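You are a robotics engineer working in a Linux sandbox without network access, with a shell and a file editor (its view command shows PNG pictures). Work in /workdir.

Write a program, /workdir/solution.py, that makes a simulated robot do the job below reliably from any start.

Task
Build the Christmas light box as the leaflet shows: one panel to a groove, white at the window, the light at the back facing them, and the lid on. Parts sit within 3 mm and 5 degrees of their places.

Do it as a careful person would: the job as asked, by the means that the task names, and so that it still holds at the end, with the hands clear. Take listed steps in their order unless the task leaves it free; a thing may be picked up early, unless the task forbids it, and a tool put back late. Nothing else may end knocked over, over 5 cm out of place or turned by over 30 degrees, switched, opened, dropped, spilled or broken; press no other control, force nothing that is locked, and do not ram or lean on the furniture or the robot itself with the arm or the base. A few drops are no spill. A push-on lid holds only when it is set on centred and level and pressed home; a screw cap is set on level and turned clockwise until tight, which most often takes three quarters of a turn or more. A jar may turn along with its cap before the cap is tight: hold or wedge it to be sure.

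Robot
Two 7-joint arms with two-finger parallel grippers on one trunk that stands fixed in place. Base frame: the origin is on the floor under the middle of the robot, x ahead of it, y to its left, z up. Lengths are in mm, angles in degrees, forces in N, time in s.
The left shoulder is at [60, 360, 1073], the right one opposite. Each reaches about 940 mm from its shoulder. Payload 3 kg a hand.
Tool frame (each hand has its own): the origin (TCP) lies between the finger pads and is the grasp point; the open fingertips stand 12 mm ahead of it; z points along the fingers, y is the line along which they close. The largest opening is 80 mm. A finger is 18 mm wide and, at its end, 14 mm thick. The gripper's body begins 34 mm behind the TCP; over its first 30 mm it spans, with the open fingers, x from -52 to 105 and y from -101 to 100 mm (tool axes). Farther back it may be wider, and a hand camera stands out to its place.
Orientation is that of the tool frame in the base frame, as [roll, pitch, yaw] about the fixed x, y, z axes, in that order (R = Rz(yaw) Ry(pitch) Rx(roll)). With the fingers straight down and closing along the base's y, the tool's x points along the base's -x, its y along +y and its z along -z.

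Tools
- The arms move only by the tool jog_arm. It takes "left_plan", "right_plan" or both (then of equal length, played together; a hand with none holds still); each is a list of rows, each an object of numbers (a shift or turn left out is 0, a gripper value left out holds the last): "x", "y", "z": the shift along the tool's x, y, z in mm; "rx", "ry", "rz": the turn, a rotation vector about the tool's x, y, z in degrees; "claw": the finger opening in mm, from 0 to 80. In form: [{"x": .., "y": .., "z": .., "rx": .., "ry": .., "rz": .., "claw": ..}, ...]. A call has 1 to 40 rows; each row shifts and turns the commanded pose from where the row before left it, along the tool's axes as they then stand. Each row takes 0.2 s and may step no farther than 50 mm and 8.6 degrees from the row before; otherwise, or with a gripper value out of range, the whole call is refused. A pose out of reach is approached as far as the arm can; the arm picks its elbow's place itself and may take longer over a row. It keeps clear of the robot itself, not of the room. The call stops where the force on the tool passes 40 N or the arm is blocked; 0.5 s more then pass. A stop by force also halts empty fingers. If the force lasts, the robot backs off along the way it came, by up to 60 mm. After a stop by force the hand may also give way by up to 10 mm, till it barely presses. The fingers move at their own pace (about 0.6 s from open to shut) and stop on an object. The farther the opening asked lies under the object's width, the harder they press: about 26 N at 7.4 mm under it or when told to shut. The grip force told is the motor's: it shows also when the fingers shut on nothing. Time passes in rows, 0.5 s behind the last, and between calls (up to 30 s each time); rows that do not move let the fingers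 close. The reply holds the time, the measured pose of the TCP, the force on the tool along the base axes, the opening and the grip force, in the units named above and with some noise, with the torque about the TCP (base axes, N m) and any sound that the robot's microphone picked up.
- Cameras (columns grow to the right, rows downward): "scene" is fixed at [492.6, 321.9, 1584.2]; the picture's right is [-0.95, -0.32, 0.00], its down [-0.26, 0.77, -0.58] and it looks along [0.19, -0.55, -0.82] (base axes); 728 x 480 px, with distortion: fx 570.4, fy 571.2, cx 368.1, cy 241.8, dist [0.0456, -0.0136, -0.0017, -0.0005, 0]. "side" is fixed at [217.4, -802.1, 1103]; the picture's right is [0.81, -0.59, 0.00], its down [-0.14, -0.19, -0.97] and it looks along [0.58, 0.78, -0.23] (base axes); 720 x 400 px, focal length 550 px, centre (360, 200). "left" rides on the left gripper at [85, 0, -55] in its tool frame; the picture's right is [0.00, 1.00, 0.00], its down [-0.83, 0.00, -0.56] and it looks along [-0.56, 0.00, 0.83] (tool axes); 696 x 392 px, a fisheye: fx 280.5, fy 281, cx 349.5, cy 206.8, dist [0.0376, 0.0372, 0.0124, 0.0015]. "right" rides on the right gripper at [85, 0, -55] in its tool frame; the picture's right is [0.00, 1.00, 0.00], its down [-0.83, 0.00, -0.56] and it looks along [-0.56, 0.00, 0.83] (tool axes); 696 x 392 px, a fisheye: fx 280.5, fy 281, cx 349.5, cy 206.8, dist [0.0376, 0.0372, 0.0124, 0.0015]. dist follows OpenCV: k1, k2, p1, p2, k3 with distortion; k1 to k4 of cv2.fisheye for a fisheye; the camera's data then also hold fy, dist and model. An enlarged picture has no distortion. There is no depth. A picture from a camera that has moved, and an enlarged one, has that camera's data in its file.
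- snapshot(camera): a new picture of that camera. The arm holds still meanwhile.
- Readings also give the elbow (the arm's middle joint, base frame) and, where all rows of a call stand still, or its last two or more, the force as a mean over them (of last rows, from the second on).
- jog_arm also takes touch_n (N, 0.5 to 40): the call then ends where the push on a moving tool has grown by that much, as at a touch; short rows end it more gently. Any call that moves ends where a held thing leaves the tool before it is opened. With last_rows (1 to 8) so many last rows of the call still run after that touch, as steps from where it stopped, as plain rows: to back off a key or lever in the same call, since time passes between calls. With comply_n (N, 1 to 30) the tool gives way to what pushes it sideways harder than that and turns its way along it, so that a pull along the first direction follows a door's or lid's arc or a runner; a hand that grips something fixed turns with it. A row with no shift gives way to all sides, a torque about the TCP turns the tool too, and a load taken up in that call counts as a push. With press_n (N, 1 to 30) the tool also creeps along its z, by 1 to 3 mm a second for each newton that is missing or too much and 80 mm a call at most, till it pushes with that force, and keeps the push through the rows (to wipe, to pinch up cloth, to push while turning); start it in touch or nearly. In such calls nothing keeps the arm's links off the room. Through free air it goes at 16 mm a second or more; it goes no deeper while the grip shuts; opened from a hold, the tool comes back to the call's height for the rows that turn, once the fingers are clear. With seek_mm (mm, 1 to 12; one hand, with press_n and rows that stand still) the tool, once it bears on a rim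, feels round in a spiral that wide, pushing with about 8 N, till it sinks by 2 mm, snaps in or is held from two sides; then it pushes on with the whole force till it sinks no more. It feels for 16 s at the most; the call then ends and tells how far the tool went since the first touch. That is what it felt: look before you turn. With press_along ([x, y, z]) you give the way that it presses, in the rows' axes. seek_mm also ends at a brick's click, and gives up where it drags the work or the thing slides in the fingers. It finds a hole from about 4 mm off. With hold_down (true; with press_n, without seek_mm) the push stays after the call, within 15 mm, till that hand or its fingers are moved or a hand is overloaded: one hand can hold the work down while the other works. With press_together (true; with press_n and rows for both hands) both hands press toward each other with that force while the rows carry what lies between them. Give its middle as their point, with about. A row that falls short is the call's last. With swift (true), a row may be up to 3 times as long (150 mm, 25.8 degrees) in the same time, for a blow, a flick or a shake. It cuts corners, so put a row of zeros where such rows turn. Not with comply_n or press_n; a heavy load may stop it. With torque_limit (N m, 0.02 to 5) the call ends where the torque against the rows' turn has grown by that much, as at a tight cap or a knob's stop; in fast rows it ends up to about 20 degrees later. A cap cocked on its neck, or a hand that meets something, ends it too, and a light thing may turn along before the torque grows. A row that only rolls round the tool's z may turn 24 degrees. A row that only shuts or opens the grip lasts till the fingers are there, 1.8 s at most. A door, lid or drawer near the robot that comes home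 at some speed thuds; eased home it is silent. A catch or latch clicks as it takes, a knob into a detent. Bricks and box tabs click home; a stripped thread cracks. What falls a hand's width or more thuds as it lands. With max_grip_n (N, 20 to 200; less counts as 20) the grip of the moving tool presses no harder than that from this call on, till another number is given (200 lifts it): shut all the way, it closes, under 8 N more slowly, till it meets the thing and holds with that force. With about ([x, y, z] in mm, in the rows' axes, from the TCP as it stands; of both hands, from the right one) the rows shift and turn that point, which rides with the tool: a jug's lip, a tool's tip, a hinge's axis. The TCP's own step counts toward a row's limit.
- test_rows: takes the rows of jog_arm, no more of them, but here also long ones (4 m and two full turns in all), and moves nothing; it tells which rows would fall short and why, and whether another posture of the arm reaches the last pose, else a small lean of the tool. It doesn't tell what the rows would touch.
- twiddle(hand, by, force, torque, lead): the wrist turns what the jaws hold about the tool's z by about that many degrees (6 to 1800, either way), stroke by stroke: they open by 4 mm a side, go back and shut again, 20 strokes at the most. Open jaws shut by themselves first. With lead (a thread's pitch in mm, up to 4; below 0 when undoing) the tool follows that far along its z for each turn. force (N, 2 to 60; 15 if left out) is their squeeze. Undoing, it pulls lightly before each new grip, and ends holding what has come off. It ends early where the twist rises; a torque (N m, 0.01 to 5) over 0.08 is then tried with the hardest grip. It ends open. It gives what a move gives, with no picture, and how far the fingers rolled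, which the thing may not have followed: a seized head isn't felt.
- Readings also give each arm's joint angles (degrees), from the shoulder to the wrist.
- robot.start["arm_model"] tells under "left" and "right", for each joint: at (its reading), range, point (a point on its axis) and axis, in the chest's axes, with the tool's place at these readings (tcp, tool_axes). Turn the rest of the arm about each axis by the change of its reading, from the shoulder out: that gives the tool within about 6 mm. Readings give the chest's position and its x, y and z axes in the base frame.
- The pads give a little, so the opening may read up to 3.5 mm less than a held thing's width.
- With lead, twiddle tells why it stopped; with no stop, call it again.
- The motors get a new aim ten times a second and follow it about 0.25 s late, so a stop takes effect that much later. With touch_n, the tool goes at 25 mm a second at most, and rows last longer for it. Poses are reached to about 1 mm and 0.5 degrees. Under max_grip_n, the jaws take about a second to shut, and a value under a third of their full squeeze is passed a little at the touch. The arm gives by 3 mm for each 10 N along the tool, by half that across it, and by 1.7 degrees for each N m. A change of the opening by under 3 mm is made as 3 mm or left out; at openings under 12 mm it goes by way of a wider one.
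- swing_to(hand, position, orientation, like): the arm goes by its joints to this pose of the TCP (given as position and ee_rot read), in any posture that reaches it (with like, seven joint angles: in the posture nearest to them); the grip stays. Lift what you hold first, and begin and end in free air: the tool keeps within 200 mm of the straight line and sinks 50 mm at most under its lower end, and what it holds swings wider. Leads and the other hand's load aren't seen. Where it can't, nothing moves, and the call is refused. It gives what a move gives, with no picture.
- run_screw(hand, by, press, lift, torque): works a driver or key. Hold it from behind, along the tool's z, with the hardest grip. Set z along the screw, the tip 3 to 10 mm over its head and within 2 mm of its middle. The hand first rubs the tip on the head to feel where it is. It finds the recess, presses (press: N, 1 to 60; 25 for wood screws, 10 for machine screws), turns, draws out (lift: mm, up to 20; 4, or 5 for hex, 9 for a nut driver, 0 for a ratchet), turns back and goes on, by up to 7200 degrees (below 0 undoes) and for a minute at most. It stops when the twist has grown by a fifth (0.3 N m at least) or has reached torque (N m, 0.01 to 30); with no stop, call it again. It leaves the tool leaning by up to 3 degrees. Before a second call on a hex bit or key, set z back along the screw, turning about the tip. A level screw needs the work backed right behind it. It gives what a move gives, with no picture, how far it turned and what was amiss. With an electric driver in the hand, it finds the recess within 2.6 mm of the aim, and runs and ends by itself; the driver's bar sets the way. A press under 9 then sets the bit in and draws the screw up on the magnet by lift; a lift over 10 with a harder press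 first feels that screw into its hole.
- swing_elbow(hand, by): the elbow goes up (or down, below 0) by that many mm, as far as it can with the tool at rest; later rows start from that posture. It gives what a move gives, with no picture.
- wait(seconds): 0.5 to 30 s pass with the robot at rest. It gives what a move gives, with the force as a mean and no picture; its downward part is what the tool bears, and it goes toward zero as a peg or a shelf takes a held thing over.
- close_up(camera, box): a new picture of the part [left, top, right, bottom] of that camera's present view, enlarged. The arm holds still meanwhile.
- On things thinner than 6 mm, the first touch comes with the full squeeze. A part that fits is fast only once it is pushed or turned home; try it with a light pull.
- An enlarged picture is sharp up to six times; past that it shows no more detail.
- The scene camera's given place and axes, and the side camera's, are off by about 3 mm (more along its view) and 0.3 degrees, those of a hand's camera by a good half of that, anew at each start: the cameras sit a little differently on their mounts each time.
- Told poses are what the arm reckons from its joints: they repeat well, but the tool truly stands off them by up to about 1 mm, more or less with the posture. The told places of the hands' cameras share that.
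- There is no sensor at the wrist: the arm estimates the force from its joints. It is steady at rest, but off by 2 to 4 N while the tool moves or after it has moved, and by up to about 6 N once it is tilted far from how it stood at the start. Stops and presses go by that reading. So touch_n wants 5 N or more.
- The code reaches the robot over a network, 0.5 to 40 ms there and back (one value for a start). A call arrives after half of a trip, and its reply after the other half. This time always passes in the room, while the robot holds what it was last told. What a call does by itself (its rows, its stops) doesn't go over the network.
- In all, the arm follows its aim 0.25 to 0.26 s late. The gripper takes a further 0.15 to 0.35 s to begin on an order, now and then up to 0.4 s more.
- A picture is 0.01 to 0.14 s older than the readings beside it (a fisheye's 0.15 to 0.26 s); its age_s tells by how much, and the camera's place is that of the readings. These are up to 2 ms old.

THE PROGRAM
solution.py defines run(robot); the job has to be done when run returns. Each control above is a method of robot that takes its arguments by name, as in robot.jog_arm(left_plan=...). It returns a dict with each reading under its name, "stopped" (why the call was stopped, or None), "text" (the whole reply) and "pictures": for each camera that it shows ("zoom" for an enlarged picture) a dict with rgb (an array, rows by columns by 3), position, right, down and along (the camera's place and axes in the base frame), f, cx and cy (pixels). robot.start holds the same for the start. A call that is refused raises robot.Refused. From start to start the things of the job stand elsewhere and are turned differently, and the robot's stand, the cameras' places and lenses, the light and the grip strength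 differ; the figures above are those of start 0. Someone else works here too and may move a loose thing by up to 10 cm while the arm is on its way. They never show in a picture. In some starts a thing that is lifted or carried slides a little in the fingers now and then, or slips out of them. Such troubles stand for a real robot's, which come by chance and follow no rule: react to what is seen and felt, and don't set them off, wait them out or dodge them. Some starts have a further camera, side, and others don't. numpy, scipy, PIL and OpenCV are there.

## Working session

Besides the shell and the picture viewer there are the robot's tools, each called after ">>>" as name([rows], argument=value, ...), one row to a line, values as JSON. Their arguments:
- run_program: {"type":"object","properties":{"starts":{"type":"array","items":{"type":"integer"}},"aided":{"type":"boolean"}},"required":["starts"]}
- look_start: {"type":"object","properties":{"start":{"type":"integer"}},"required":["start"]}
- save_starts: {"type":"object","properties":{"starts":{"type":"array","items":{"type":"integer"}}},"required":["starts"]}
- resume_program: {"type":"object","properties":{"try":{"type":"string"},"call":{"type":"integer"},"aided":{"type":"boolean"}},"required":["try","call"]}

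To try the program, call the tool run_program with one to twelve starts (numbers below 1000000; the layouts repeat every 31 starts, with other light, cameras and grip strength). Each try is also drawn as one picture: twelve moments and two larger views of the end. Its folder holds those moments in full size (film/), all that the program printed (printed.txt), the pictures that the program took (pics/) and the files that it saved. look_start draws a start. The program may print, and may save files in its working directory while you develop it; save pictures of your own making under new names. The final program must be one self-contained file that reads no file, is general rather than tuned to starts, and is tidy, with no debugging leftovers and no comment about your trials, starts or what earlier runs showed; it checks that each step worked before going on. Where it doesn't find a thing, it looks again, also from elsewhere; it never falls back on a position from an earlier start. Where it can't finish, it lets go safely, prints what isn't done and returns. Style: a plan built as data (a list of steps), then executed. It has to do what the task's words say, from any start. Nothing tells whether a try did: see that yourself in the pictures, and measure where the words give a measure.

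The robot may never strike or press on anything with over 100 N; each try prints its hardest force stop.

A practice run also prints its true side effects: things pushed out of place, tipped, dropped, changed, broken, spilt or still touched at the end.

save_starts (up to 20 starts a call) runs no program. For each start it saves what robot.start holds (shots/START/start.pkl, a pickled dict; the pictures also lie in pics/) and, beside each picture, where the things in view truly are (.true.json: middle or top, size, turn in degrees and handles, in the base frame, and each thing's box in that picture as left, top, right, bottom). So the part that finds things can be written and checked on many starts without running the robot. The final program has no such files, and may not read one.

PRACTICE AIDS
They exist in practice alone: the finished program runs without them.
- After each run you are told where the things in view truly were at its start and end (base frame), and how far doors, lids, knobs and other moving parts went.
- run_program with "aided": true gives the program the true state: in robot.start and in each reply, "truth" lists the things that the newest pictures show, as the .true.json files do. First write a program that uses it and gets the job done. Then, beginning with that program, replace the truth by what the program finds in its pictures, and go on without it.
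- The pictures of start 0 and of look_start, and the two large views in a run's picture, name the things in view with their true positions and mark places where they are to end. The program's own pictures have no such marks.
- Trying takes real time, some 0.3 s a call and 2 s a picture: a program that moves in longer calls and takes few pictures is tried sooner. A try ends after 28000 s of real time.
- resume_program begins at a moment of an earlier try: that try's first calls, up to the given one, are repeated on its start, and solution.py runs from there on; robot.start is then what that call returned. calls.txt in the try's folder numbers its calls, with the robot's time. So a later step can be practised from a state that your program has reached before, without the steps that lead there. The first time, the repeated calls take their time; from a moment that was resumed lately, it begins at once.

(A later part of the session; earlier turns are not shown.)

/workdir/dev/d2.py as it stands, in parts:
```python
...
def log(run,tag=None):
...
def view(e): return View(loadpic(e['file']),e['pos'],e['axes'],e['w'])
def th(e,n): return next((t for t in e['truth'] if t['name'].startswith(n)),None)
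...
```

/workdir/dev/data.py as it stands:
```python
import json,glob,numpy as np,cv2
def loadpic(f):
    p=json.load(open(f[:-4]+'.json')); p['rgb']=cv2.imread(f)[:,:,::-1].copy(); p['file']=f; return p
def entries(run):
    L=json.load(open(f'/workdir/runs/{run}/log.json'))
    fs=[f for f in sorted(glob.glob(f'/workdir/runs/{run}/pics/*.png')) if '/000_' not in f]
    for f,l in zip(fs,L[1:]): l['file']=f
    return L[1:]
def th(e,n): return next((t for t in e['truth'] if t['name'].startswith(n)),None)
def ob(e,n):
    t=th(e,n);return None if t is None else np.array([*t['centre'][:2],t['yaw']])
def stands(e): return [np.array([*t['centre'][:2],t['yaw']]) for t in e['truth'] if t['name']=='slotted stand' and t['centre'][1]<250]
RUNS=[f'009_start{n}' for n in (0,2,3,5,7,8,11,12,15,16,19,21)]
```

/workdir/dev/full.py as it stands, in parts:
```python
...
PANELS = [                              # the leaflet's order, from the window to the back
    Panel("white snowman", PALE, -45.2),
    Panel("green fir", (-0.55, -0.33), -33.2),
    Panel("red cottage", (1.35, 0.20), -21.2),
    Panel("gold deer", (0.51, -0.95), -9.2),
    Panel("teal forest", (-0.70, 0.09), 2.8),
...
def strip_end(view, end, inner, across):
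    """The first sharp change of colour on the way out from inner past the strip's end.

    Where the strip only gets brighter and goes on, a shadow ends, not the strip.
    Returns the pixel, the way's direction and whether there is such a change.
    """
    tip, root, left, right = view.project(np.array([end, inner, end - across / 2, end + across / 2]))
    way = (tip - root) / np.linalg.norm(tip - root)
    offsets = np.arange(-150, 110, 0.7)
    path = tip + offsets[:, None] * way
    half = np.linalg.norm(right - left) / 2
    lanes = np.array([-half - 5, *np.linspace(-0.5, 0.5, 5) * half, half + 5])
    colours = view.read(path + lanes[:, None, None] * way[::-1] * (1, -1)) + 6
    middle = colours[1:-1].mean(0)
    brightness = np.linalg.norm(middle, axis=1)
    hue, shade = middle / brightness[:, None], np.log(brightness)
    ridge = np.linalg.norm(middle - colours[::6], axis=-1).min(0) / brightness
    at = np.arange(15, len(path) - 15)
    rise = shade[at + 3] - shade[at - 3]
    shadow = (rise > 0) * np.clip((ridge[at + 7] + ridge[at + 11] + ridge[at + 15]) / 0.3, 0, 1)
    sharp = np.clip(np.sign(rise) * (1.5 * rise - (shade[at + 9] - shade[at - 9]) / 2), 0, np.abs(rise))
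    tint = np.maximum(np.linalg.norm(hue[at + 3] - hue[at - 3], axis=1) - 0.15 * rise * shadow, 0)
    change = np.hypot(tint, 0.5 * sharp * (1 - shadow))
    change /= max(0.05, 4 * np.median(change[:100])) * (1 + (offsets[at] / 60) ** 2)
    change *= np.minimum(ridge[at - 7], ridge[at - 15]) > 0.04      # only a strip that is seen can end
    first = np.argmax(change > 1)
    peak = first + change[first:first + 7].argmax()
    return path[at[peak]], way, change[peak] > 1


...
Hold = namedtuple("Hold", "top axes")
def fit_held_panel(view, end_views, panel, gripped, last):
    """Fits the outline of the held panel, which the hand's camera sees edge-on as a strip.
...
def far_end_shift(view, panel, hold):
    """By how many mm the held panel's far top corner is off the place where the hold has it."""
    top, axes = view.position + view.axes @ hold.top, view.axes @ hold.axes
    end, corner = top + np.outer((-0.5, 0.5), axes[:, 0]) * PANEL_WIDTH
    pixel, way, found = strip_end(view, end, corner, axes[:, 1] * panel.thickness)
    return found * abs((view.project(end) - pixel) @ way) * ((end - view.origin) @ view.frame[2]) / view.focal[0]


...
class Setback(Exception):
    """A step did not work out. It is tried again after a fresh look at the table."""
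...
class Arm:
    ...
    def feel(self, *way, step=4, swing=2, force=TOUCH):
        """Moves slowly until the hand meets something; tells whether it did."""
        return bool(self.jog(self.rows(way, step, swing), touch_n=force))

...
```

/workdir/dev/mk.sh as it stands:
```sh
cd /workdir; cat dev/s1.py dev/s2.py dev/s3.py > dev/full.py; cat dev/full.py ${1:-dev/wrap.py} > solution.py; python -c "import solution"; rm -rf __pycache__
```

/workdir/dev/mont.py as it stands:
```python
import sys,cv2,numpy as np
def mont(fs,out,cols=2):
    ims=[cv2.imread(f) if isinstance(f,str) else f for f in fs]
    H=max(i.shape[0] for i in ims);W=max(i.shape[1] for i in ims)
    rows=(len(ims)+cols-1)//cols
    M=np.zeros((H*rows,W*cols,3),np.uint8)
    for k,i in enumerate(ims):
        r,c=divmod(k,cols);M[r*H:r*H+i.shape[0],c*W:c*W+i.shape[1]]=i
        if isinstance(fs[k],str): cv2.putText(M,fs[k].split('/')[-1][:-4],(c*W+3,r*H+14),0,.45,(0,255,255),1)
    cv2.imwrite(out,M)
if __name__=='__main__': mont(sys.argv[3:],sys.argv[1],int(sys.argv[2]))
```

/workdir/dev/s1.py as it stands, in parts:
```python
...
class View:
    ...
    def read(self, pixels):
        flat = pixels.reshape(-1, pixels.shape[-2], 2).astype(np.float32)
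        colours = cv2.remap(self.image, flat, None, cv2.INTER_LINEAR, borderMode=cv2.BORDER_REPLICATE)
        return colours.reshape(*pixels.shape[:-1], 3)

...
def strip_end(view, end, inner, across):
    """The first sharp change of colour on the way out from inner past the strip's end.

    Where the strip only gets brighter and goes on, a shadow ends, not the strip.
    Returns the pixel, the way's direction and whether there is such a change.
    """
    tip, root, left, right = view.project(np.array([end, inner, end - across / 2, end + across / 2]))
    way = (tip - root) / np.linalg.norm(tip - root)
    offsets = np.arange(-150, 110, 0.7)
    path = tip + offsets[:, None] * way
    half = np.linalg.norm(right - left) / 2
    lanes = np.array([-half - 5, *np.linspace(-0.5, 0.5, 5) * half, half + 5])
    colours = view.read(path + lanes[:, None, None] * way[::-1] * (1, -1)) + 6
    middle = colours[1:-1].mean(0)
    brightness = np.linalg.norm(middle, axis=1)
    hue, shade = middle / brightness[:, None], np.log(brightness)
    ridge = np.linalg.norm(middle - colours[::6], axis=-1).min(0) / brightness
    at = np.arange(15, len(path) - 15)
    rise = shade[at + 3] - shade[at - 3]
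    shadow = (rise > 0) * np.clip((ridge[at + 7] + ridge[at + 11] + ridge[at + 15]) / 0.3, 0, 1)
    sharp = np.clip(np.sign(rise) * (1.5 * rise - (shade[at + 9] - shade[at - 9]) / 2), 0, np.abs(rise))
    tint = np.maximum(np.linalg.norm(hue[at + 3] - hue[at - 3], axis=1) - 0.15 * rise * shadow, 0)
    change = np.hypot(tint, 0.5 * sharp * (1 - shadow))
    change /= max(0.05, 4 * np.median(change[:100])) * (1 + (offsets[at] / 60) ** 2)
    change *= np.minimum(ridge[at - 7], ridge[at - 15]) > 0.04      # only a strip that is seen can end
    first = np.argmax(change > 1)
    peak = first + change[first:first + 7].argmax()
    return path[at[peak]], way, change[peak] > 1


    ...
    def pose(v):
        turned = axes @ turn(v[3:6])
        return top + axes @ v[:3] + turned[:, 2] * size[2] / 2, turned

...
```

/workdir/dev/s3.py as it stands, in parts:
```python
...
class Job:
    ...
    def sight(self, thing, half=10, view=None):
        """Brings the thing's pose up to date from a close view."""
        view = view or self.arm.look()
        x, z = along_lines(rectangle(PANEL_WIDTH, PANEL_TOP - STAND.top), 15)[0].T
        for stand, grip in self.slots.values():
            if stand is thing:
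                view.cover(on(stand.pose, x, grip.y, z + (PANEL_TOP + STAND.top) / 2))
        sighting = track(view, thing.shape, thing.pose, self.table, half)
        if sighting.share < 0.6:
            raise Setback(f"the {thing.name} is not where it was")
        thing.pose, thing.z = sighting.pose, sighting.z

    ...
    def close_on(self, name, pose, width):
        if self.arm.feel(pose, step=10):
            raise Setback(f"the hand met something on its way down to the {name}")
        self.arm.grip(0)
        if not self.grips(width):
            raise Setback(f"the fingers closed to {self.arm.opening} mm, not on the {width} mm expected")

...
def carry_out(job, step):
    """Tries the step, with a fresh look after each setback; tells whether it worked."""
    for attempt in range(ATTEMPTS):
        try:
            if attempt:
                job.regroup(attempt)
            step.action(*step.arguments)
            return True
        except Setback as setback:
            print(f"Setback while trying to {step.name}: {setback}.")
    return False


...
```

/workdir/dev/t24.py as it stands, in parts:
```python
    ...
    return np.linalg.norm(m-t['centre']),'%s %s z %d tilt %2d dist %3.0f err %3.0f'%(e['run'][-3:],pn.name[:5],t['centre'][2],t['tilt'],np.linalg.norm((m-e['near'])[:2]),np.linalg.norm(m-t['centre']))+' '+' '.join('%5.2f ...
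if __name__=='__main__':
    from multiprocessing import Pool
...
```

View /tmp/a.png

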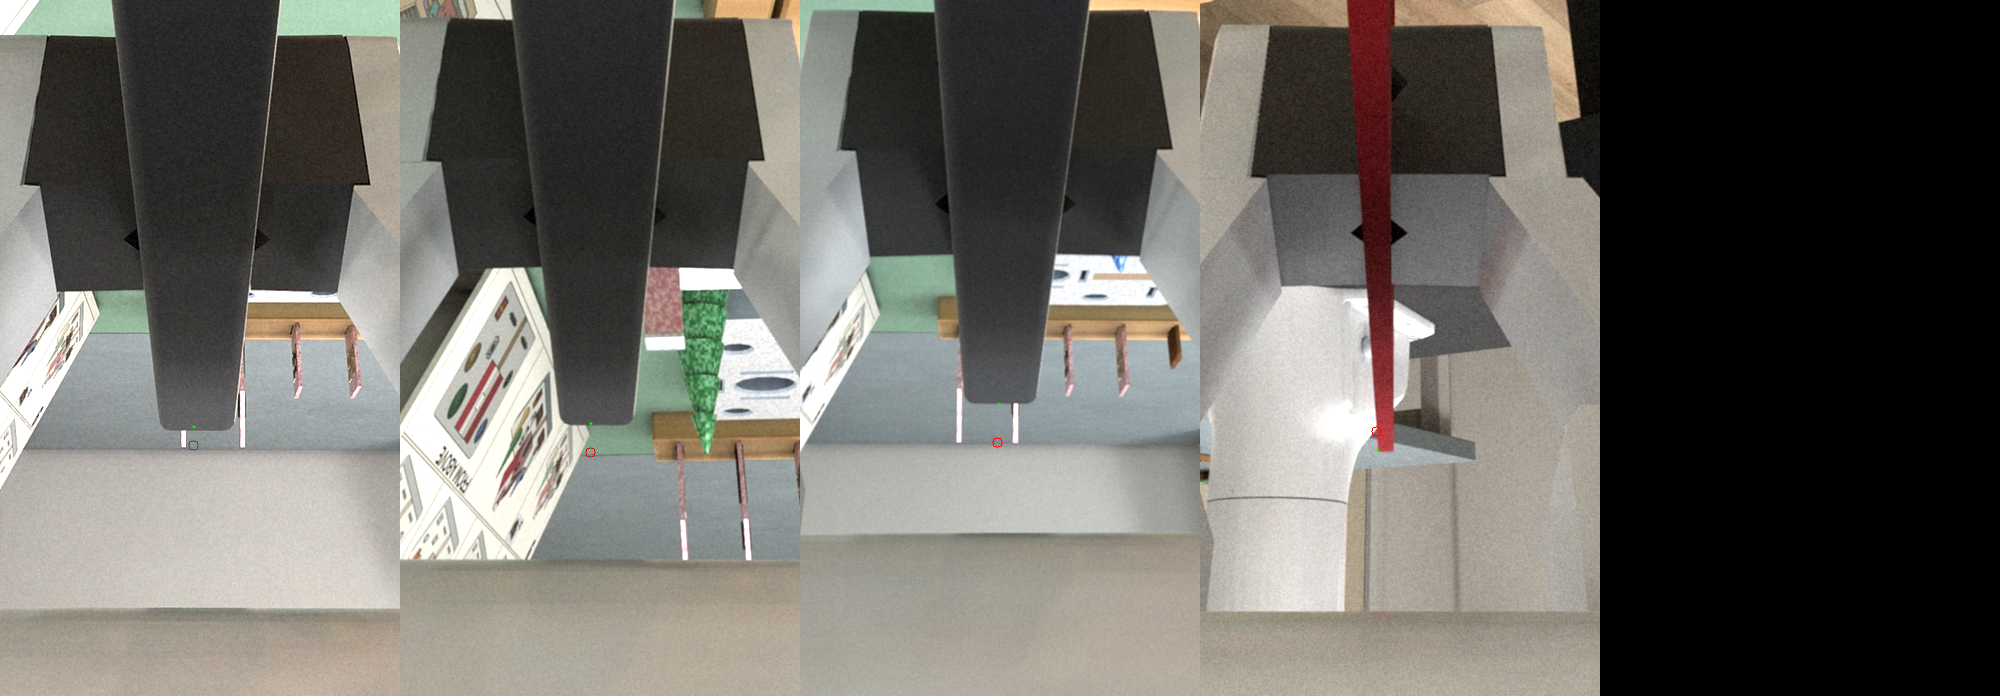

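```bash
cd /workdir/dev; cat t18.py; cat > t26.py <<'E'
from d2 import *
import full,inspect
SRC=inspect.getsource(full.strip_end)
VAR={'old':'half + 5','a':'1.15 * half + 6','b':'1.2 * half + 9','c':'1.3 * half + 5'}
def job(r):
    out=[]
    L=log(r.split('/')[-1]);looks=[l for l in L if l['tag']=='look']
    for e in L:
        if e['tag'] not in('far','held'): continue
        pn=next(p for p in PANELS if p.name==e['name']);t=th(e,pn.name+' panel');row=[]
        if e['tag']=='far': v=view(e)
        else: V=[view(l) for l in looks if l['call']<=e['call']][-3:] if 0 else [view(l) for l in [l for l in looks if l['call']<=e['call']][-3:]]
        for k,w in VAR.items():
            exec(SRC.replace('-half - 5','-(%s)'%w).replace(' half + 5])',' %s])'%w),full.__dict__)
            if e['tag']=='far': row.append(full.far_end_shift(v,pn,Hold(*map(np.array,e['hold']))))
            else:
                h,s=full.fit_held_panel(V[0],V[1:],pn,Hold(*map(np.array,e['gripped'])),Hold(*map(np.array,e['last'])))
                q=e['axes']@h.axes;c=e['pos']+e['axes']@h.top+46*q[:,2]
                row.append(np.linalg.norm(((c-t['centre'])@q)[[0,2]]))
        out.append((e['tag'],e['name'],e['run'],e['call'],row))
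    return out
if __name__=='__main__':
    from multiprocessing import Pool
    with Pool(2) as p: R=sum(p.map(job,sorted(glob.glob('/workdir/runs/01[478]_*'))),[])
    for tag in('far','held'):
        A=np.array([r[4] for r in R if r[0]==tag],float);print(tag,len(A),list(VAR),'\n',np.percentile(A,[50,90,99,100],axis=0),(A==0).sum(0))
        for r in R:
            if r[0]==tag and (max(r[4])>2.2 if tag=='far' else np.ptp(r[4])>1.2): print('  ',r[1:4],np.array(r[4]))
E
OMP_NUM_THREADS=1 timeout 570 python t26.py
```

```text
import re,glob,sys,numpy as np
np.set_printoptions(precision=2,suppress=True,linewidth=200)
R=[];L=[]
for f in sorted(glob.glob(f'runs/{sys.argv[1]}_*/notes.txt')):
    ls=open(f).read().split('\n')
    for i,l in enumerate(ls):
        if '  held ' in l and 'err' in l:
            g=[np.array(x.split(),float) for x in re.findall(r'\[([^\]]*)\]',l)];sh=float(re.search(r'\] ([\d.]+) err',l)[1])
            R.append([*g[0],*g[1],sh,*g[2]]);L.append(f[5:-10]+l)
R=np.array(R);print(len(R),'mean',R.mean(0),'\nsd',R.std(0),'\nmax',np.abs(R).max(0),'minshare',np.sort(R[:,6])[:8])
for r,l in zip(R,L):
    if abs(r[0])>2.5 or abs(r[2])>3.5 or abs(r[4])>1.5 or r[6]<0.7: print(l[:170])
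far 591 ['old', 'a', 'b', 'c'] 
 [[0.2 0.2 0.2 0.2]
 [0.5 0.5 0.5 0.5]
 [1.9 1.9 2.2 2.2]
 [5.3 5.7 5.7 5.7]] [13 11 10  9]
   ('light', '018_start125', 209) [2.5 2.5 2.5 2.5]
   ('light', '018_start127', 213) [4. 4. 4. 4.]
   ('light', '018_start131', 209) [5.3 5.  5.  5. ]
   ('light', '018_start139', 229) [1.5 1.  3.  3.1]
   ('red cottage', '018_start143', 130) [2.4 2.4 2.4 2.4]
   ('light', '018_start143', 250) [0.5 5.7 5.7 5.7]
held 399 ['old', 'a', 'b', 'c'] 
 [[1.6 1.6 1.6 1.6]
 [3.7 3.7 3.7 3.7]
 [4.7 4.7 4.8 4.8]
 [5.3 5.3 6.7 6.7]] [0 0 0 0]
   ('light', '018_start139', 221) [1.7 4.3 4.3 4.3]
   ('light', '018_start143', 248) [4.5 4.4 6.7 6.7]
```

```bash
cd /workdir/dev; cat > t27.py <<'E'
from d2 import *
import full,inspect
np.set_printoptions(precision=2,suppress=True,linewidth=220)
SRC=inspect.getsource(full.strip_end).replace('    first = np.argmax','    globals().update(DBG=dict(locals()))\n    first = np.argmax');exec(SRC,full.__dict__)
for run,call in(('018_start125',209),('018_start127',213),('018_start131',209)):
    e=next(e for e in log(run) if e['tag']=='far' and e['call']==call)
    full.far_end_shift(view(e),PANELS[-1],Hold(*map(np.array,e['hold'])));D=full.DBG
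    o=D['offsets'][D['at']];k=np.where((o>-10)&(o<12))[0][::2]
    print(run,'noise',4*np.median(np.hypot(D['tint'],.5*D['sharp']*(1-D['shadow']))[:100]))
    for n in('rise','sharp','shadow','tint','change'): print('  ',n,D[n][k])
    print('   ridge',D['ridge'][D['at']][k]); print('   col',D['middle'][D['at']][k[[0,-1]]])
E
OMP_NUM_THREADS=1 python t27.py
```

```text
018_start125 noise 0.025519151
   rise [ 0.    0.01  0.01  0.    0.01  0.01  0.01  0.05  0.4   0.57  0.54  0.22  0.03 -0.02 -0.05 -0.03]
   sharp [0.   0.01 0.   0.   0.   0.   0.   0.   0.29 0.55 0.53 0.04 0.   0.02 0.05 0.03]
   shadow [1. 1. 1. 1. 1. 1. 1. 1. 1. 1. 1. 1. 1. 0. 0. 0.]
   tint [0.01 0.   0.   0.01 0.   0.   0.01 0.01 0.   0.   0.   0.   0.   0.   0.   0.  ]
   change [0.14 0.07 0.03 0.15 0.09 0.06 0.15 0.12 0.   0.   0.   0.   0.   0.   0.46 0.32]
   ridge [0.48 0.46 0.46 0.47 0.5  0.5  0.47 0.47 0.41 0.14 0.11 0.15 0.19 0.21 0.18 0.17]
   col [[ 60.56  59.98  61.2 ]
 [112.7  107.63 108.7 ]]
018_start127 noise 0.031532295
   rise [ 0.01 -0.   -0.01 -0.    0.01  0.04  0.24  0.51  0.57  0.36  0.09  0.   -0.01 -0.01  0.    0.02]
   sharp [0.   0.   0.01 0.   0.   0.   0.06 0.46 0.55 0.24 0.   0.   0.01 0.01 0.   0.01]
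   shadow [1. 0. 0. 0. 1. 1. 1. 1. 1. 1. 1. 1. 0. 0. 1. 1.]
   tint [0.   0.01 0.01 0.   0.   0.   0.   0.   0.   0.   0.   0.   0.   0.   0.   0.  ]
   change [0.08 0.15 0.17 0.04 0.02 0.09 0.   0.   0.   0.   0.   0.08 0.06 0.1  0.04 0.  ]
   ridge [0.44 0.41 0.4  0.37 0.36 0.41 0.42 0.27 0.02 0.15 0.16 0.18 0.19 0.18 0.08 0.11]
   col [[ 51.56  52.16  52.02]
 [ 92.03 101.37  90.53]]
018_start131 noise 0.020423684
   rise [ 0.03  0.02  0.   -0.    0.11  0.38  0.55  0.47  0.22  0.05  0.   -0.02 -0.03 -0.    0.04  0.06]
   sharp [0.03 0.   0.   0.   0.   0.27 0.53 0.41 0.04 0.   0.   0.02 0.03 0.   0.04 0.06]
   shadow [1.   1.   1.   0.   0.93 1.   1.   1.   1.   0.98 1.   0.   0.   0.   0.84 0.75]
   tint [0.   0.   0.   0.   0.   0.   0.   0.   0.   0.   0.   0.01 0.   0.   0.   0.  ]
   change [0.04 0.07 0.08 0.06 0.   0.   0.   0.   0.   0.   0.1  0.27 0.33 0.04 0.06 0.16]
   ridge [0.68 0.65 0.63 0.66 0.69 0.62 0.3  0.04 0.09 0.11 0.11 0.11 0.09 0.08 0.09 0.11]
   col [[ 55.61  56.92  57.93]
 [103.93 103.96 106.48]]
```

```bash
cd /workdir/dev; python - <<'E'
s=open('t26.py').read()
s=s.replace("VAR={'old':'half + 5','a':'1.15 * half + 6','b':'1.2 * half + 9','c':'1.3 * half + 5'}","""OLD="shadow = (rise > 0) * np.clip((ridge[at + 7] + ridge[at + 11] + ridge[at + 15]) / 0.3, 0, 1)"
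VAR={'old':OLD,'a':OLD+' * (np.abs(offsets[at]) > 6)','b':OLD.replace('0.3,','np.clip(1.8 * ridge[at - 15], 0.3, 0.75),'),'c':OLD+' * np.where(np.abs(offsets[at]) > 8, 1, 0.7)'}""")
s=s.replace("""SRC.replace('-half - 5','-(%s)'%w).replace(' half + 5])',' %s])'%w)""","SRC.replace(OLD,w)")
open('t26.py','w').write(s)
E
OMP_NUM_THREADS=1 timeout 570 python t26.py
```

```text
far 591 ['old', 'a', 'b', 'c'] 
 [[0.2 0.2 0.2 0.2]
 [0.5 0.5 0.5 0.5]
 [1.9 1.3 1.7 1.3]
 [5.3 2.4 2.4 2.4]] [13  5  9  5]
   ('light', '018_start125', 209) [2.5 0.5 0.4 0.5]
   ('light', '018_start127', 213) [4.  0.3 0.1 0.3]
   ('light', '018_start131', 209) [5.3 0.1 0.1 0.1]
   ('red cottage', '018_start143', 130) [2.4 2.4 2.4 2.4]
held 399 ['old', 'a', 'b', 'c'] 
 [[1.6 1.6 1.6 1.7]
 [3.7 3.7 3.7 3.7]
 [4.7 4.7 4.7 4.7]
 [5.3 5.3 5.3 5.3]] [0 0 0 0]
```

```bash
cd /workdir/dev; python - <<'E'
s=open('s1.py').read()
s=s.replace('''    shadow = (rise > 0) * np.clip((ridge[at + 7] + ridge[at + 11] + ridge[at + 15]) / 0.3, 0, 1)
''','''    goes_on = np.clip((ridge[at + 7] + ridge[at + 11] + ridge[at + 15]) / 0.3, 0, 1)
    shadow = goes_on * (rise > 0) * (np.abs(offsets[at]) > 6)
''')
s=s.replace('''    Where the strip only gets brighter and goes on, a shadow ends, not the strip.
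''','''    Where, off the expected place, the strip only gets brighter and goes on, a shadow ends.
''')
open('s1.py','w').write(s)
s=open('s3.py').read()
s=s.replace('''        if sighting.share < 0.6:
            raise Setback(f"the {thing.name} is not where it was")''','''        if sighting.share < (0.6 if np.linalg.norm((sighting.pose - thing.pose)[:2]) < 6 else 0.75):
            raise Setback(f"the {thing.name} is not where it was")''')
s=s.replace('''        if self.arm.feel(pose, step=10):
            raise Setback(f"the hand met something on its way down to the {name}")''','''        if self.arm.feel(pose, step=10) and self.arm.position[2] > pose[0][2] + 2:
            raise Setback(f"the hand met something on its way down to the {name}")''')
s=s.replace('''        except Setback as setback:
''','''        except (Setback, ValueError, cv2.error) as setback:     # the latter two: a picture with nothing to go by
''')
open('s3.py','w').write(s)
E
sh mk.sh; sed -n '/^class Job/,$p' s3.py
```

```text
class Job:
    def __init__(self, robot):
        self.arm, self.left = Arm(robot, "right"), Arm(robot, "left")
        self.case, self.lid = Thing("case", CASE), Thing("lid", LID)
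        self.stands = [Thing("right stand", STAND), Thing("left stand", STAND)]
        self.table = self.front = None  # the table's colour and its front edge
        self.slots = {}                 # the stand and the grip for each panel that is not in the case yet
        self.held = None                # the panel or lid in the hand
        self.gripped = self.hold = None  # how it was taken, and how it was last seen to be held
        self.astray = None              # the top and axes, as last known, of the part that is being moved
        self.aside = 0.0                # how far to the side the hand's camera shows what is midway between the pads
        self.cover = None               # the lid's flat pose while it lies on the case
        self.surveys = 0

    # -- finding things

    def park_left_hand(self):
        if self.left.position[1] < PARKED[1] - 90:
            self.left.rise(PARKED[2])
            self.left.move((np.array(PARKED), down(180)))

    def survey(self):
        """Looks over the whole table, each time from somewhat different places."""
        shift = np.array(OTHER_OUTLOOKS[self.surveys % len(OTHER_OUTLOOKS)], float)
        self.surveys += 1
        views = []
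        for place, tilt in OUTLOOKS:
            self.arm.travel(place + shift, down(180, tilt), 1040, claw=None if self.held else 80)
            views.append(self.arm.look())
        self.table = table_colour(views, *WORK_AREA)
        self.front = table_front(views, self.table)
        if self.astray and not self.slots:
            covers = (pose for rise in (0, 6, 11) for pose in find(views, LID._replace(top=LID_ON_Z + rise), self.table))
            self.cover = next(covers, None)
        wanted = [(STAND, self.stands)] + ([(RIM, [self.case]), (LID, [self.lid])] if self.cover is None else [])
        for shape, things in wanted:
            poses = sorted(find(views, shape, self.table, len(things)), key=lambda pose: pose[1])
            if len(poses) == len(things):
                for thing, pose in zip(things, poses):
                    thing.found_at(pose)
            elif things[0].pose is None:        # a fallen panel may hide a thing; the close look before each use tells
                raise Setback(f"the {' or '.join(thing.name for thing in things)} is not to be seen")
        return views

    def find_parts(self):
        views = self.survey()
        places = list(product(self.stands, SLOTS))
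        merits = np.array([slot_contents(views, stand.pose, slot, self.table) for stand, slot in places]).T
        if merits.max(1).min() < 0.04:
            raise Setback("a panel is not to be seen")
        brightness = np.array([edge_brightness(views, stand.pose, slot) for stand, slot in places])
        merits[-1] *= np.median(brightness) / brightness        # of the two pale ones, the light has dark edges
        for panel, place in zip(PANELS, linear_sum_assignment(merits, maximize=True)[1]):
            self.slots[panel] = places[place][0], panel_grip(panel, places[place][1])

    def sight(self, thing, half=10, view=None):
        """Brings the thing's pose up to date from a close view."""
        view = view or self.arm.look()
        x, z = along_lines(rectangle(PANEL_WIDTH, PANEL_TOP - STAND.top), 15)[0].T
        for stand, grip in self.slots.values():
            if stand is thing:
                view.cover(on(stand.pose, x, grip.y, z + (PANEL_TOP + STAND.top) / 2))
        sighting = track(view, thing.shape, thing.pose, self.table, half)
        if sighting.share < (0.6 if np.linalg.norm((sighting.pose - thing.pose)[:2]) < 6 else 0.75):
            raise Setback(f"the {thing.name} is not where it was")
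        thing.pose, thing.z = sighting.pose, sighting.z

    def inspect_case(self):
        """Measures the case from above and sees on which side its window is."""
        self.arm.travel(*within_reach(on(self.case.pose, 0, 0, 960), down(180)), CARRY_Z)
        view = self.arm.look()
        rim = face_front(view, track(view, RIM, self.case.pose, self.table, 14, 6))
        if rim is None:
            raise Setback("the case's grooves are not to be seen")
        self.case.pose = rim.pose
        self.sight(self.case, view=view)

    # -- taking hold and sliding

    def take_hold(self, thing, grip):
        """Looks at the thing from just above the grip, comes down on it gently and shuts the fingers."""
        self.arm.travel(*hand_on(thing.pose, grip, 60), CLEAR_Z, claw=grip.width + 32)
        self.sight(thing)
        self.arm.move(hand_on(thing.pose, grip, 30))
        self.close_on(thing.name, hand_on(thing.pose, grip), grip.width)

    def close_on(self, name, pose, width):
        if self.arm.feel(pose, step=10) and self.arm.position[2] > pose[0][2] + 2:
            raise Setback(f"the hand met something on its way down to the {name}")
        self.arm.grip(0)
        if not self.grips(width):
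            raise Setback(f"the fingers closed to {self.arm.opening} mm, not on the {width} mm expected")

    def grips(self, width):
        return max(0.6, width - 3.5) < self.arm.opening < width + 2

    def place_in_hand(self):
        """The top and the axes of what the hand holds."""
        return self.arm.position + self.arm.axes @ self.hold.top, self.arm.axes @ self.hold.axes

    def release(self, opening):
        if self.held:
            self.held, self.astray = None, self.place_in_hand()
        self.arm.grip(opening)

    def slide(self, thing, plan):
        if plan is None:
            raise Setback(f"there is no room to slide the {thing.name}")
        path, grip = plan
        self.take_hold(thing, grip)
        if thing.home is None:
            thing.home = thing.pose
        self.arm.move(*(hand_on(pose, grip) for pose in np.linspace(thing.pose, path[-1], 5)), step=7, swing=2)
        thing.pose = path[-1]
        self.arm.grip(grip.width + 22)
        self.arm.move(hand_on(thing.pose, grip, 60))
        self.sight(thing, 16)

    def knob_grip(self):
        """The grip on the lid's knob that faces most nearly ahead and keeps the hand's body off what is tall."""
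        tall = [self.case.footprint] + [((*on(stand.pose, 0, grip.y, 0)[:2], stand.pose[2]), (PANEL_WIDTH, grip.width))
                                        for stand, grip in self.slots.values()]

        def merit(yaw):
            body = (*on((*self.lid.pose[:2], yaw), 26.5, 0, 0)[:2], yaw), (157, 202)
            return min(10, *(clearance(body, footprint) for footprint in tall)) - abs(yaw - 180) / 30

        return Grip(0, 0, KNOB_GRIP_Z, max(range(105, 286, 15), key=merit) - self.lid.pose[2], 0, KNOB_WIDTH)

    def bring_case_in_reach(self):
        """Slides the case to where the arm can serve its grooves, and the lid out of its way first."""
        self.inspect_case()
        panels = [panel for panel in PANELS if panel in self.slots]
        if case_in_reach(self.case.pose, panels, 8):
            return
        walls = [grip for grip in CASE_GRIPS if panels == PANELS or (grip.y > 0 and PANELS[-1] in panels)]
        plan = plan_slide(self.case, walls, self.stands, range(-60, 61, 5),
                          lambda pose: case_in_reach(pose, panels, 14), self.front)

        def lid_clear(pose, room=12):
            return all(clearance((place, CASE.size), (pose, LID.size)) >= room for place in plan[0][2:])

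        if plan and not lid_clear(self.lid.pose, 3):
            self.slide(self.lid, plan_slide(self.lid, [self.knob_grip()], [self.case, *self.stands], [0], lid_clear, self.front))
        self.slide(self.case, plan)
        if not case_in_reach(self.case.pose, panels, 6):
            raise Setback("the case is still out of reach")

    def bring_stand_in_reach(self, stand):
        """Draws the stand nearer by one of its panels, more or less lengthwise."""
        grips = [grip for owner, grip in self.slots.values() if owner is stand]
        if panels_in_reach(stand.pose, grips, 7):
            return

        def suits(pose):
            return abs((pose - stand.pose) @ on((0, 0, pose[2]), 1, 0, 0)) <= 20 and panels_in_reach(pose, grips, 16)

        others = [thing for thing in (self.case, self.lid, *self.stands) if thing is not stand]
        self.slide(stand, plan_slide(stand, [grip._replace(z=836, tilt=0) for grip in grips], others, [0], suits, self.front))
        if not panels_in_reach(stand.pose, grips, 5):
            raise Setback(f"the {stand.name} is still out of reach")

    def push_stand_back(self, stand):
        """Pushes an emptied stand that was drawn nearer back to its place, with both fingertips on its front."""
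        loaded = any(owner is stand for owner, _ in self.slots.values())
        if loaded or stand.home is None or stand.home[0] - stand.pose[0] < 20:
            return
        grip = Grip(0, -STAND.size[1] / 2 - 9, 758, -90, 0, 0)
        self.arm.travel(*hand_on(stand.pose, grip._replace(y=-60), 160), CLEAR_Z, claw=80)
        self.sight(stand)
        before = grip._replace(y=grip.y - 12)
        self.arm.move(hand_on(stand.pose, before, 130), hand_on(stand.pose, before, 30))
        if self.arm.feel(hand_on(stand.pose, before), step=10):
            raise Setback(f"the hand met something in front of the {stand.name}")
        self.arm.move(hand_on(stand.pose, grip), hand_on(stand.home, grip), hand_on(stand.home, before), step=7, swing=2)
        stand.pose = stand.home
        self.arm.move(hand_on(stand.pose, before, 130), hand_on(stand.pose, grip._replace(y=-60), 160))
        self.sight(stand, 25)

    # -- the panels

    def put_panel_in(self, panel):
        if not (self.astray and not self.held and self.recover(panel)):
            if not self.held:
                self.take_panel(panel)
            self.line_up(panel)
            self.lower(panel)
            if not self.in_groove(panel):
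                raise Setback("the panel is not to be seen in its groove")
        del self.slots[panel]
        self.astray = None

    def take_panel(self, panel):
        stand, grip = self.slots[panel]
        if not case_in_reach(self.case.pose, [panel], 2):
            self.bring_case_in_reach()
        if not panels_in_reach(stand.pose, [grip], 2):
            self.bring_stand_in_reach(stand)
        self.astray = self.astray or self.place_in_stand(panel)
        self.take_hold(stand, grip._replace(y=grip.y + self.aside))
        top, axes = self.arm.holding(*self.place_in_stand(panel))
        self.held = panel
        self.gripped = self.hold = Hold(top * (1, 0, 1), turn(turn_between(np.eye(3), axes) * (0, 1, 0)))
        self.arm.rise(CARRY_Z, step=25)

    def place_in_stand(self, panel):
        stand, grip = self.slots[panel]
        return on(stand.pose, 0, grip.y, PANEL_TOP), down(stand.pose[2])

    def over_groove(self, panel, inset, height, roll):
        return over_groove(self.case.pose, self.case.z, panel.groove, self.hold, inset, height, roll)

    def line_up(self, panel):
        """Hovers over the groove until two looks in a row agree on the way in."""
        self.arm.travel(*self.over_groove(panel, INSET, 18, ROLL), CARRY_Z, step=30)
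        last = None
        for _ in range(5):
            view = self.arm.look(STRIP_BOX)
            self.sight_panel(view, panel)
            self.sight(self.case, view=view)
            position, axes = self.over_groove(panel, INSET, 8, ROLL)
            foot = position + axes @ (60, 0, 70)
            if last and np.linalg.norm(foot - last[0]) < 2 and np.linalg.norm(turn_between(last[1], axes)) < 1.5:
                return
            last = foot, axes
            self.arm.move((position, axes), step=10, swing=3)
        raise Setback("the looks at the panel over its groove do not agree")

    def sight_panel(self, view, panel):
        """Measures how the panel lies between the pads now."""
        hold, share = fit_held_panel(view, [self.arm.look(box) for box in END_BOXES], panel, self.gripped, self.hold)
        if share < 0.55:
            raise Setback("the panel is not to be seen in the hand")
        self.hold, self.aside = hold, hold.top[1]

    def lower(self, panel):
        """Feels the panel into its groove and lets it go."""
        for stage in ENTRY:
            if self.arm.feel(*(self.over_groove(panel, *mark) for mark in stage)):
                raise Setback("the panel caught on the case")
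            if far_end_shift(self.arm.look(END_BOXES[0]), panel, self.hold) > 3.5:
                raise Setback("the panel turned in the fingers")
        position, axes = self.over_groove(panel, *ENTRY[-1][-1])
        if self.arm.feel((np.append(position[:2], RELEASE_Z), axes), step=10, force=12):
            raise Setback("the panel stuck in its groove")
        self.release(panel.thickness + 14)

    def in_groove(self, panel):
        outlook = over_groove(self.case.pose, RIM_Z, panel.groove, panel_hold(), 0, 14, 0)
        self.arm.travel(*within_reach(*outlook, 2), CLEAR_Z, claw=40)
        view = self.arm.look()
        self.sight(self.case, view=view)
        return groove_filling(view, self.case, panel, self.table) >= 0.5

    # -- a panel that has slipped out of the hand

    def recover(self, panel):
        """Looks for the panel round where it was last and takes it if it stands loose; tells whether it is in its groove."""
        near, upright = self.astray
        views = []
        for shift, yaw, tilt in SEARCH_OUTLOOKS:
            self.arm.travel(*within_reach(np.append(near[:2] + shift, SEARCH_Z), down(yaw, tilt)), SEARCH_Z, claw=80)
            views.append(self.arm.look())
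        if np.linalg.norm(np.subtract(panel.colour, RED)) < 0.3:
            for view, z in product(views, (TABLE_Z, LID.top)):
                view.cover(on(self.lid.pose, *along_lines(LID.lines, 20)[0].T, z))
        top, axes, clarity = locate_panel(views, panel, self.table, near, upright)
        if clarity < 0.25:
            return self.in_groove(panel)
        slot = self.place_in_stand(panel)
        plan = np.linalg.norm(top - slot[0]) > 12 and plan_retrieval(panel, (top, axes), slot, self.blocks(panel))
        if plan:
            self.retrieve(panel, top, axes, *plan)
        return False

    def retrieve(self, panel, top, axes, hold, opening):
        """Takes the loose panel; unless it has the usual hold, it stands the panel in its slot."""
        position, hand = hand_holding(hold, top, axes)
        before = within_reach(position - 35 * hand[:, 2], hand, 1)
        self.arm.travel(*before, SEARCH_Z, claw=opening)
        if not self.arm.feel((position, hand), force=5):
            self.arm.grip(0)
        if self.grips(panel.thickness):
            self.held, self.gripped, self.hold = panel, hold, hold
        else:
            self.arm.move(before, step=10, claw=opening)
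        self.arm.rise(SEARCH_Z - 15, step=10)
        if self.held and hold is not RETRIEVAL_HOLDS[0]:
            self.set_down()

    def blocks(self, panel):
        """Everything on the table but this panel, each as a flat pose, a size and the height of its top."""
        def part(thing, x, y, size, height):
            return (*on(thing.pose, x, y, 0)[:2], thing.pose[2]), size, height

        grooves = [other.groove for other in PANELS if other not in self.slots]
        return [((*WORK_AREA[0], 0), (2000, 2000), TABLE_Z), part(self.lid, 0, 0, (KNOB_WIDTH, KNOB_WIDTH), KNOB_GRIP_Z + 12),
                *((*thing.footprint, thing.shape.top) for thing in (self.lid, *self.stands)),
                *(part(self.case, x, 0, (10, CASE.size[1]), RIM_Z) for x in (-61.5, 61.5)),
                *(part(self.case, 0, y, (CASE.size[0], 4), RIM_Z) for y in (-54, 54, *grooves)),
                *(part(stand, 0, grip.y, (PANEL_WIDTH, grip.width), PANEL_TOP)
                  for other, (stand, grip) in self.slots.items() if other != panel)]

    # -- the lid

    def put_lid_on(self):
        if self.cover is None:
            self.bring_lid()
        else:
            self.retake_lid()
        self.arm.jog([{"z": 1.2}] * 4 + [{"z": -1.2}] * 4)      # presses it home
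        self.release(KNOB_WIDTH + 32)
        if not self.sits(self.sight_cover()):
            raise Setback("the lid does not sit on the case")

    def hand_over(self, pose, height):
        """The hand's pose over the middle of the case, turned as it is when it holds the lid there."""
        return on(pose, 0, 0, height), down(200 + wrap(pose[2] + self.knob_grip().yaw - 200, 180))

    def bring_lid(self):
        """Takes the lid from the table and lowers it over the rim."""
        if not case_in_reach(self.case.pose, [], 2):
            self.bring_case_in_reach()
        self.arm.travel(*within_reach(*self.hand_over(self.case.pose, 925)), CLEAR_Z, claw=KNOB_WIDTH + 32)
        self.sight(self.case)
        self.arm.move((on(self.case.pose, 0, 0, 872), self.arm.axes))
        self.sight(self.case, 4)     # from where the lid will be seen, so that the camera's errors cancel
        grip = self.knob_grip()
        flat = down(self.case.pose[2] + 180 * round((yaw_of(self.arm.axes) - grip.yaw - self.case.pose[2]) / 180))

        def over_case(height):
            return hand_holding(self.hold, on(self.case.pose, 0, 0, self.case.z + LID_ON_Z - RIM_Z + height), flat)

        self.take_hold(self.lid, grip)
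        self.held, self.hold = self.lid, self.arm.holding(on(self.lid.pose, 0, 0, self.lid.z), down(self.lid.pose[2]))
        self.arm.rise(890, step=20)
        self.sight_lid()
        self.arm.travel(*over_case(22), 890, step=30)
        self.sight_lid()
        self.arm.move(over_case(16), step=4, swing=2)
        if not self.arm.feel(over_case(-7), step=1.5) or self.arm.position[2] > over_case(3)[0][2]:
            raise Setback("the lid did not come down over the rim")
        self.cover = self.case.pose

    def retake_lid(self):
        """Takes the lid where it lies on the case; if it lies askew, the setback has it put back on the table."""
        lid = self.sight_cover()
        knob = on(lid.pose, 0, 0, lid.z + KNOB_GRIP_Z - LID.top)
        self.arm.move((knob + (0, 0, 30), self.arm.axes))
        self.close_on("lid", (knob, self.arm.axes), KNOB_WIDTH)
        self.held, self.hold = self.lid, self.arm.holding(on(lid.pose, 0, 0, lid.z), down(lid.pose[2]))
        if not self.sits(lid):
            raise Setback("the lid lies askew on the case")

    def sight_lid(self):
        """Measures how the lid hangs in the hand now."""
        top, axes = self.place_in_hand()
        lid = fit_lid(self.arm.look(), np.append(top[:2], yaw_of(axes)), top[2], self.table)
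        if lid.share < 0.6:
            raise Setback("the lid is not to be seen in the hand")
        axes = turn([0, 0, lid.pose[2]]) @ turn([lid.slant[1], -lid.slant[0], 0]) @ down(0)
        self.hold = self.arm.holding(on(lid.pose, 0, 0, lid.z), axes)

    def sight_cover(self):
        """Measures the lid on the case, from above."""
        self.arm.travel(*within_reach(*self.hand_over(self.cover, 930)), CLEAR_Z, claw=KNOB_WIDTH + 32)
        pose = np.append(self.cover[:2], yaw_of(self.arm.axes) - self.knob_grip().yaw)
        lid = fit_lid(self.arm.look(), pose, LID_ON_Z + 9, self.table)
        if lid.share < 0.6:
            raise Setback("the lid is not to be seen on the case")
        return lid

    def sits(self, lid):
        return abs(lid.z - self.case.z - LID_ON_Z + RIM_Z) < 3.5 and np.abs(lid.slant).max() < 2

    # -- after a setback, and at the end

    def set_down(self):
        """Returns what the hand holds to where it came from; with a panel it feels for the slot."""
        if self.held is self.lid:
            top, axes, width = on(self.lid.pose, 0, 0, LID.top), down(self.lid.pose[2]), KNOB_WIDTH
        else:
            (top, axes), width = self.place_in_stand(self.held), self.held.thickness
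        position, hand = hand_holding(self.hold, top, axes)
        self.arm.travel(position + (0, 0, 25), hand, CARRY_Z, step=30)

        def sink(across):
            self.arm.move((position + axes @ (0, across, -25), hand), step=10)
            self.arm.feel((position + axes @ (0, across, 3), hand), force=6)
            return self.arm.position[2] - position[2]

        short = {}
        for across in (0, 2.5, -2.5, 5, -5):
            short[across] = sink(across)
            if short[across] < 7:
                break
        else:
            sink(min(short, key=short.get))
        self.release(width + 32)

    def get_clear(self):
        """Lifts the hand away from whatever it is at; it keeps hold only of a panel or the lid."""
        self.arm.jog([{"x": 0}])
        if not (self.held and self.grips(KNOB_WIDTH if self.held is self.lid else self.held.thickness)):
            self.release(min(80, self.arm.opening + 20))
        self.arm.rise(CARRY_Z, step=10)

    def regroup(self, attempt):
        """Gets clear and looks at the table anew. A panel that keeps failing is set down, to be taken afresh."""
        self.get_clear()
        if self.held is self.lid:
            self.set_down()
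        if self.table is not None:
            self.survey()
        if self.held and attempt % 3 == 0:
            self.set_down()

    def let_go(self):
        self.get_clear()
        if self.held:
            self.set_down()

    def withdraw(self):
        self.arm.travel(np.array(WITHDRAWN), down(180), CARRY_Z, claw=80)


# ---------------------------------------------------------------------------- the plan

ATTEMPTS = 6
Step = namedtuple("Step", "name action arguments", defaults=[()])


def carry_out(job, step):
    """Tries the step, with a fresh look after each setback; tells whether it worked."""
    for attempt in range(ATTEMPTS):
        try:
            if attempt:
                job.regroup(attempt)
            step.action(*step.arguments)
            return True
        except (Setback, ValueError, cv2.error) as setback:     # the latter two: a picture with nothing to go by
            print(f"Setback while trying to {step.name}: {setback}.")
    return False


def run(robot):
    job = Job(robot)
    building = [
        Step("move the left hand aside", job.park_left_hand),
        Step("find the parts", job.find_parts),
        Step("bring the case within reach", job.bring_case_in_reach),
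        *(Step(f"bring the {stand.name} within reach", job.bring_stand_in_reach, [stand]) for stand in job.stands),
        *(Step(f"put the {panel.name} panel in", job.put_panel_in, [panel]) for panel in PANELS),
        Step("put the lid on", job.put_lid_on),
    ]
    tidying = [
        Step("let go", job.let_go),
        *(Step(f"push the {stand.name} back", job.push_stand_back, [stand]) for stand in job.stands),
        Step("withdraw the hand", job.withdraw),
    ]
    while building and carry_out(job, building[0]):
        building.pop(0)
    undone = building + [step for step in tidying if not carry_out(job, step)]
    print("Not done: " + "; ".join(step.name for step in undone) + "." if undone else "The light box is built.")
```

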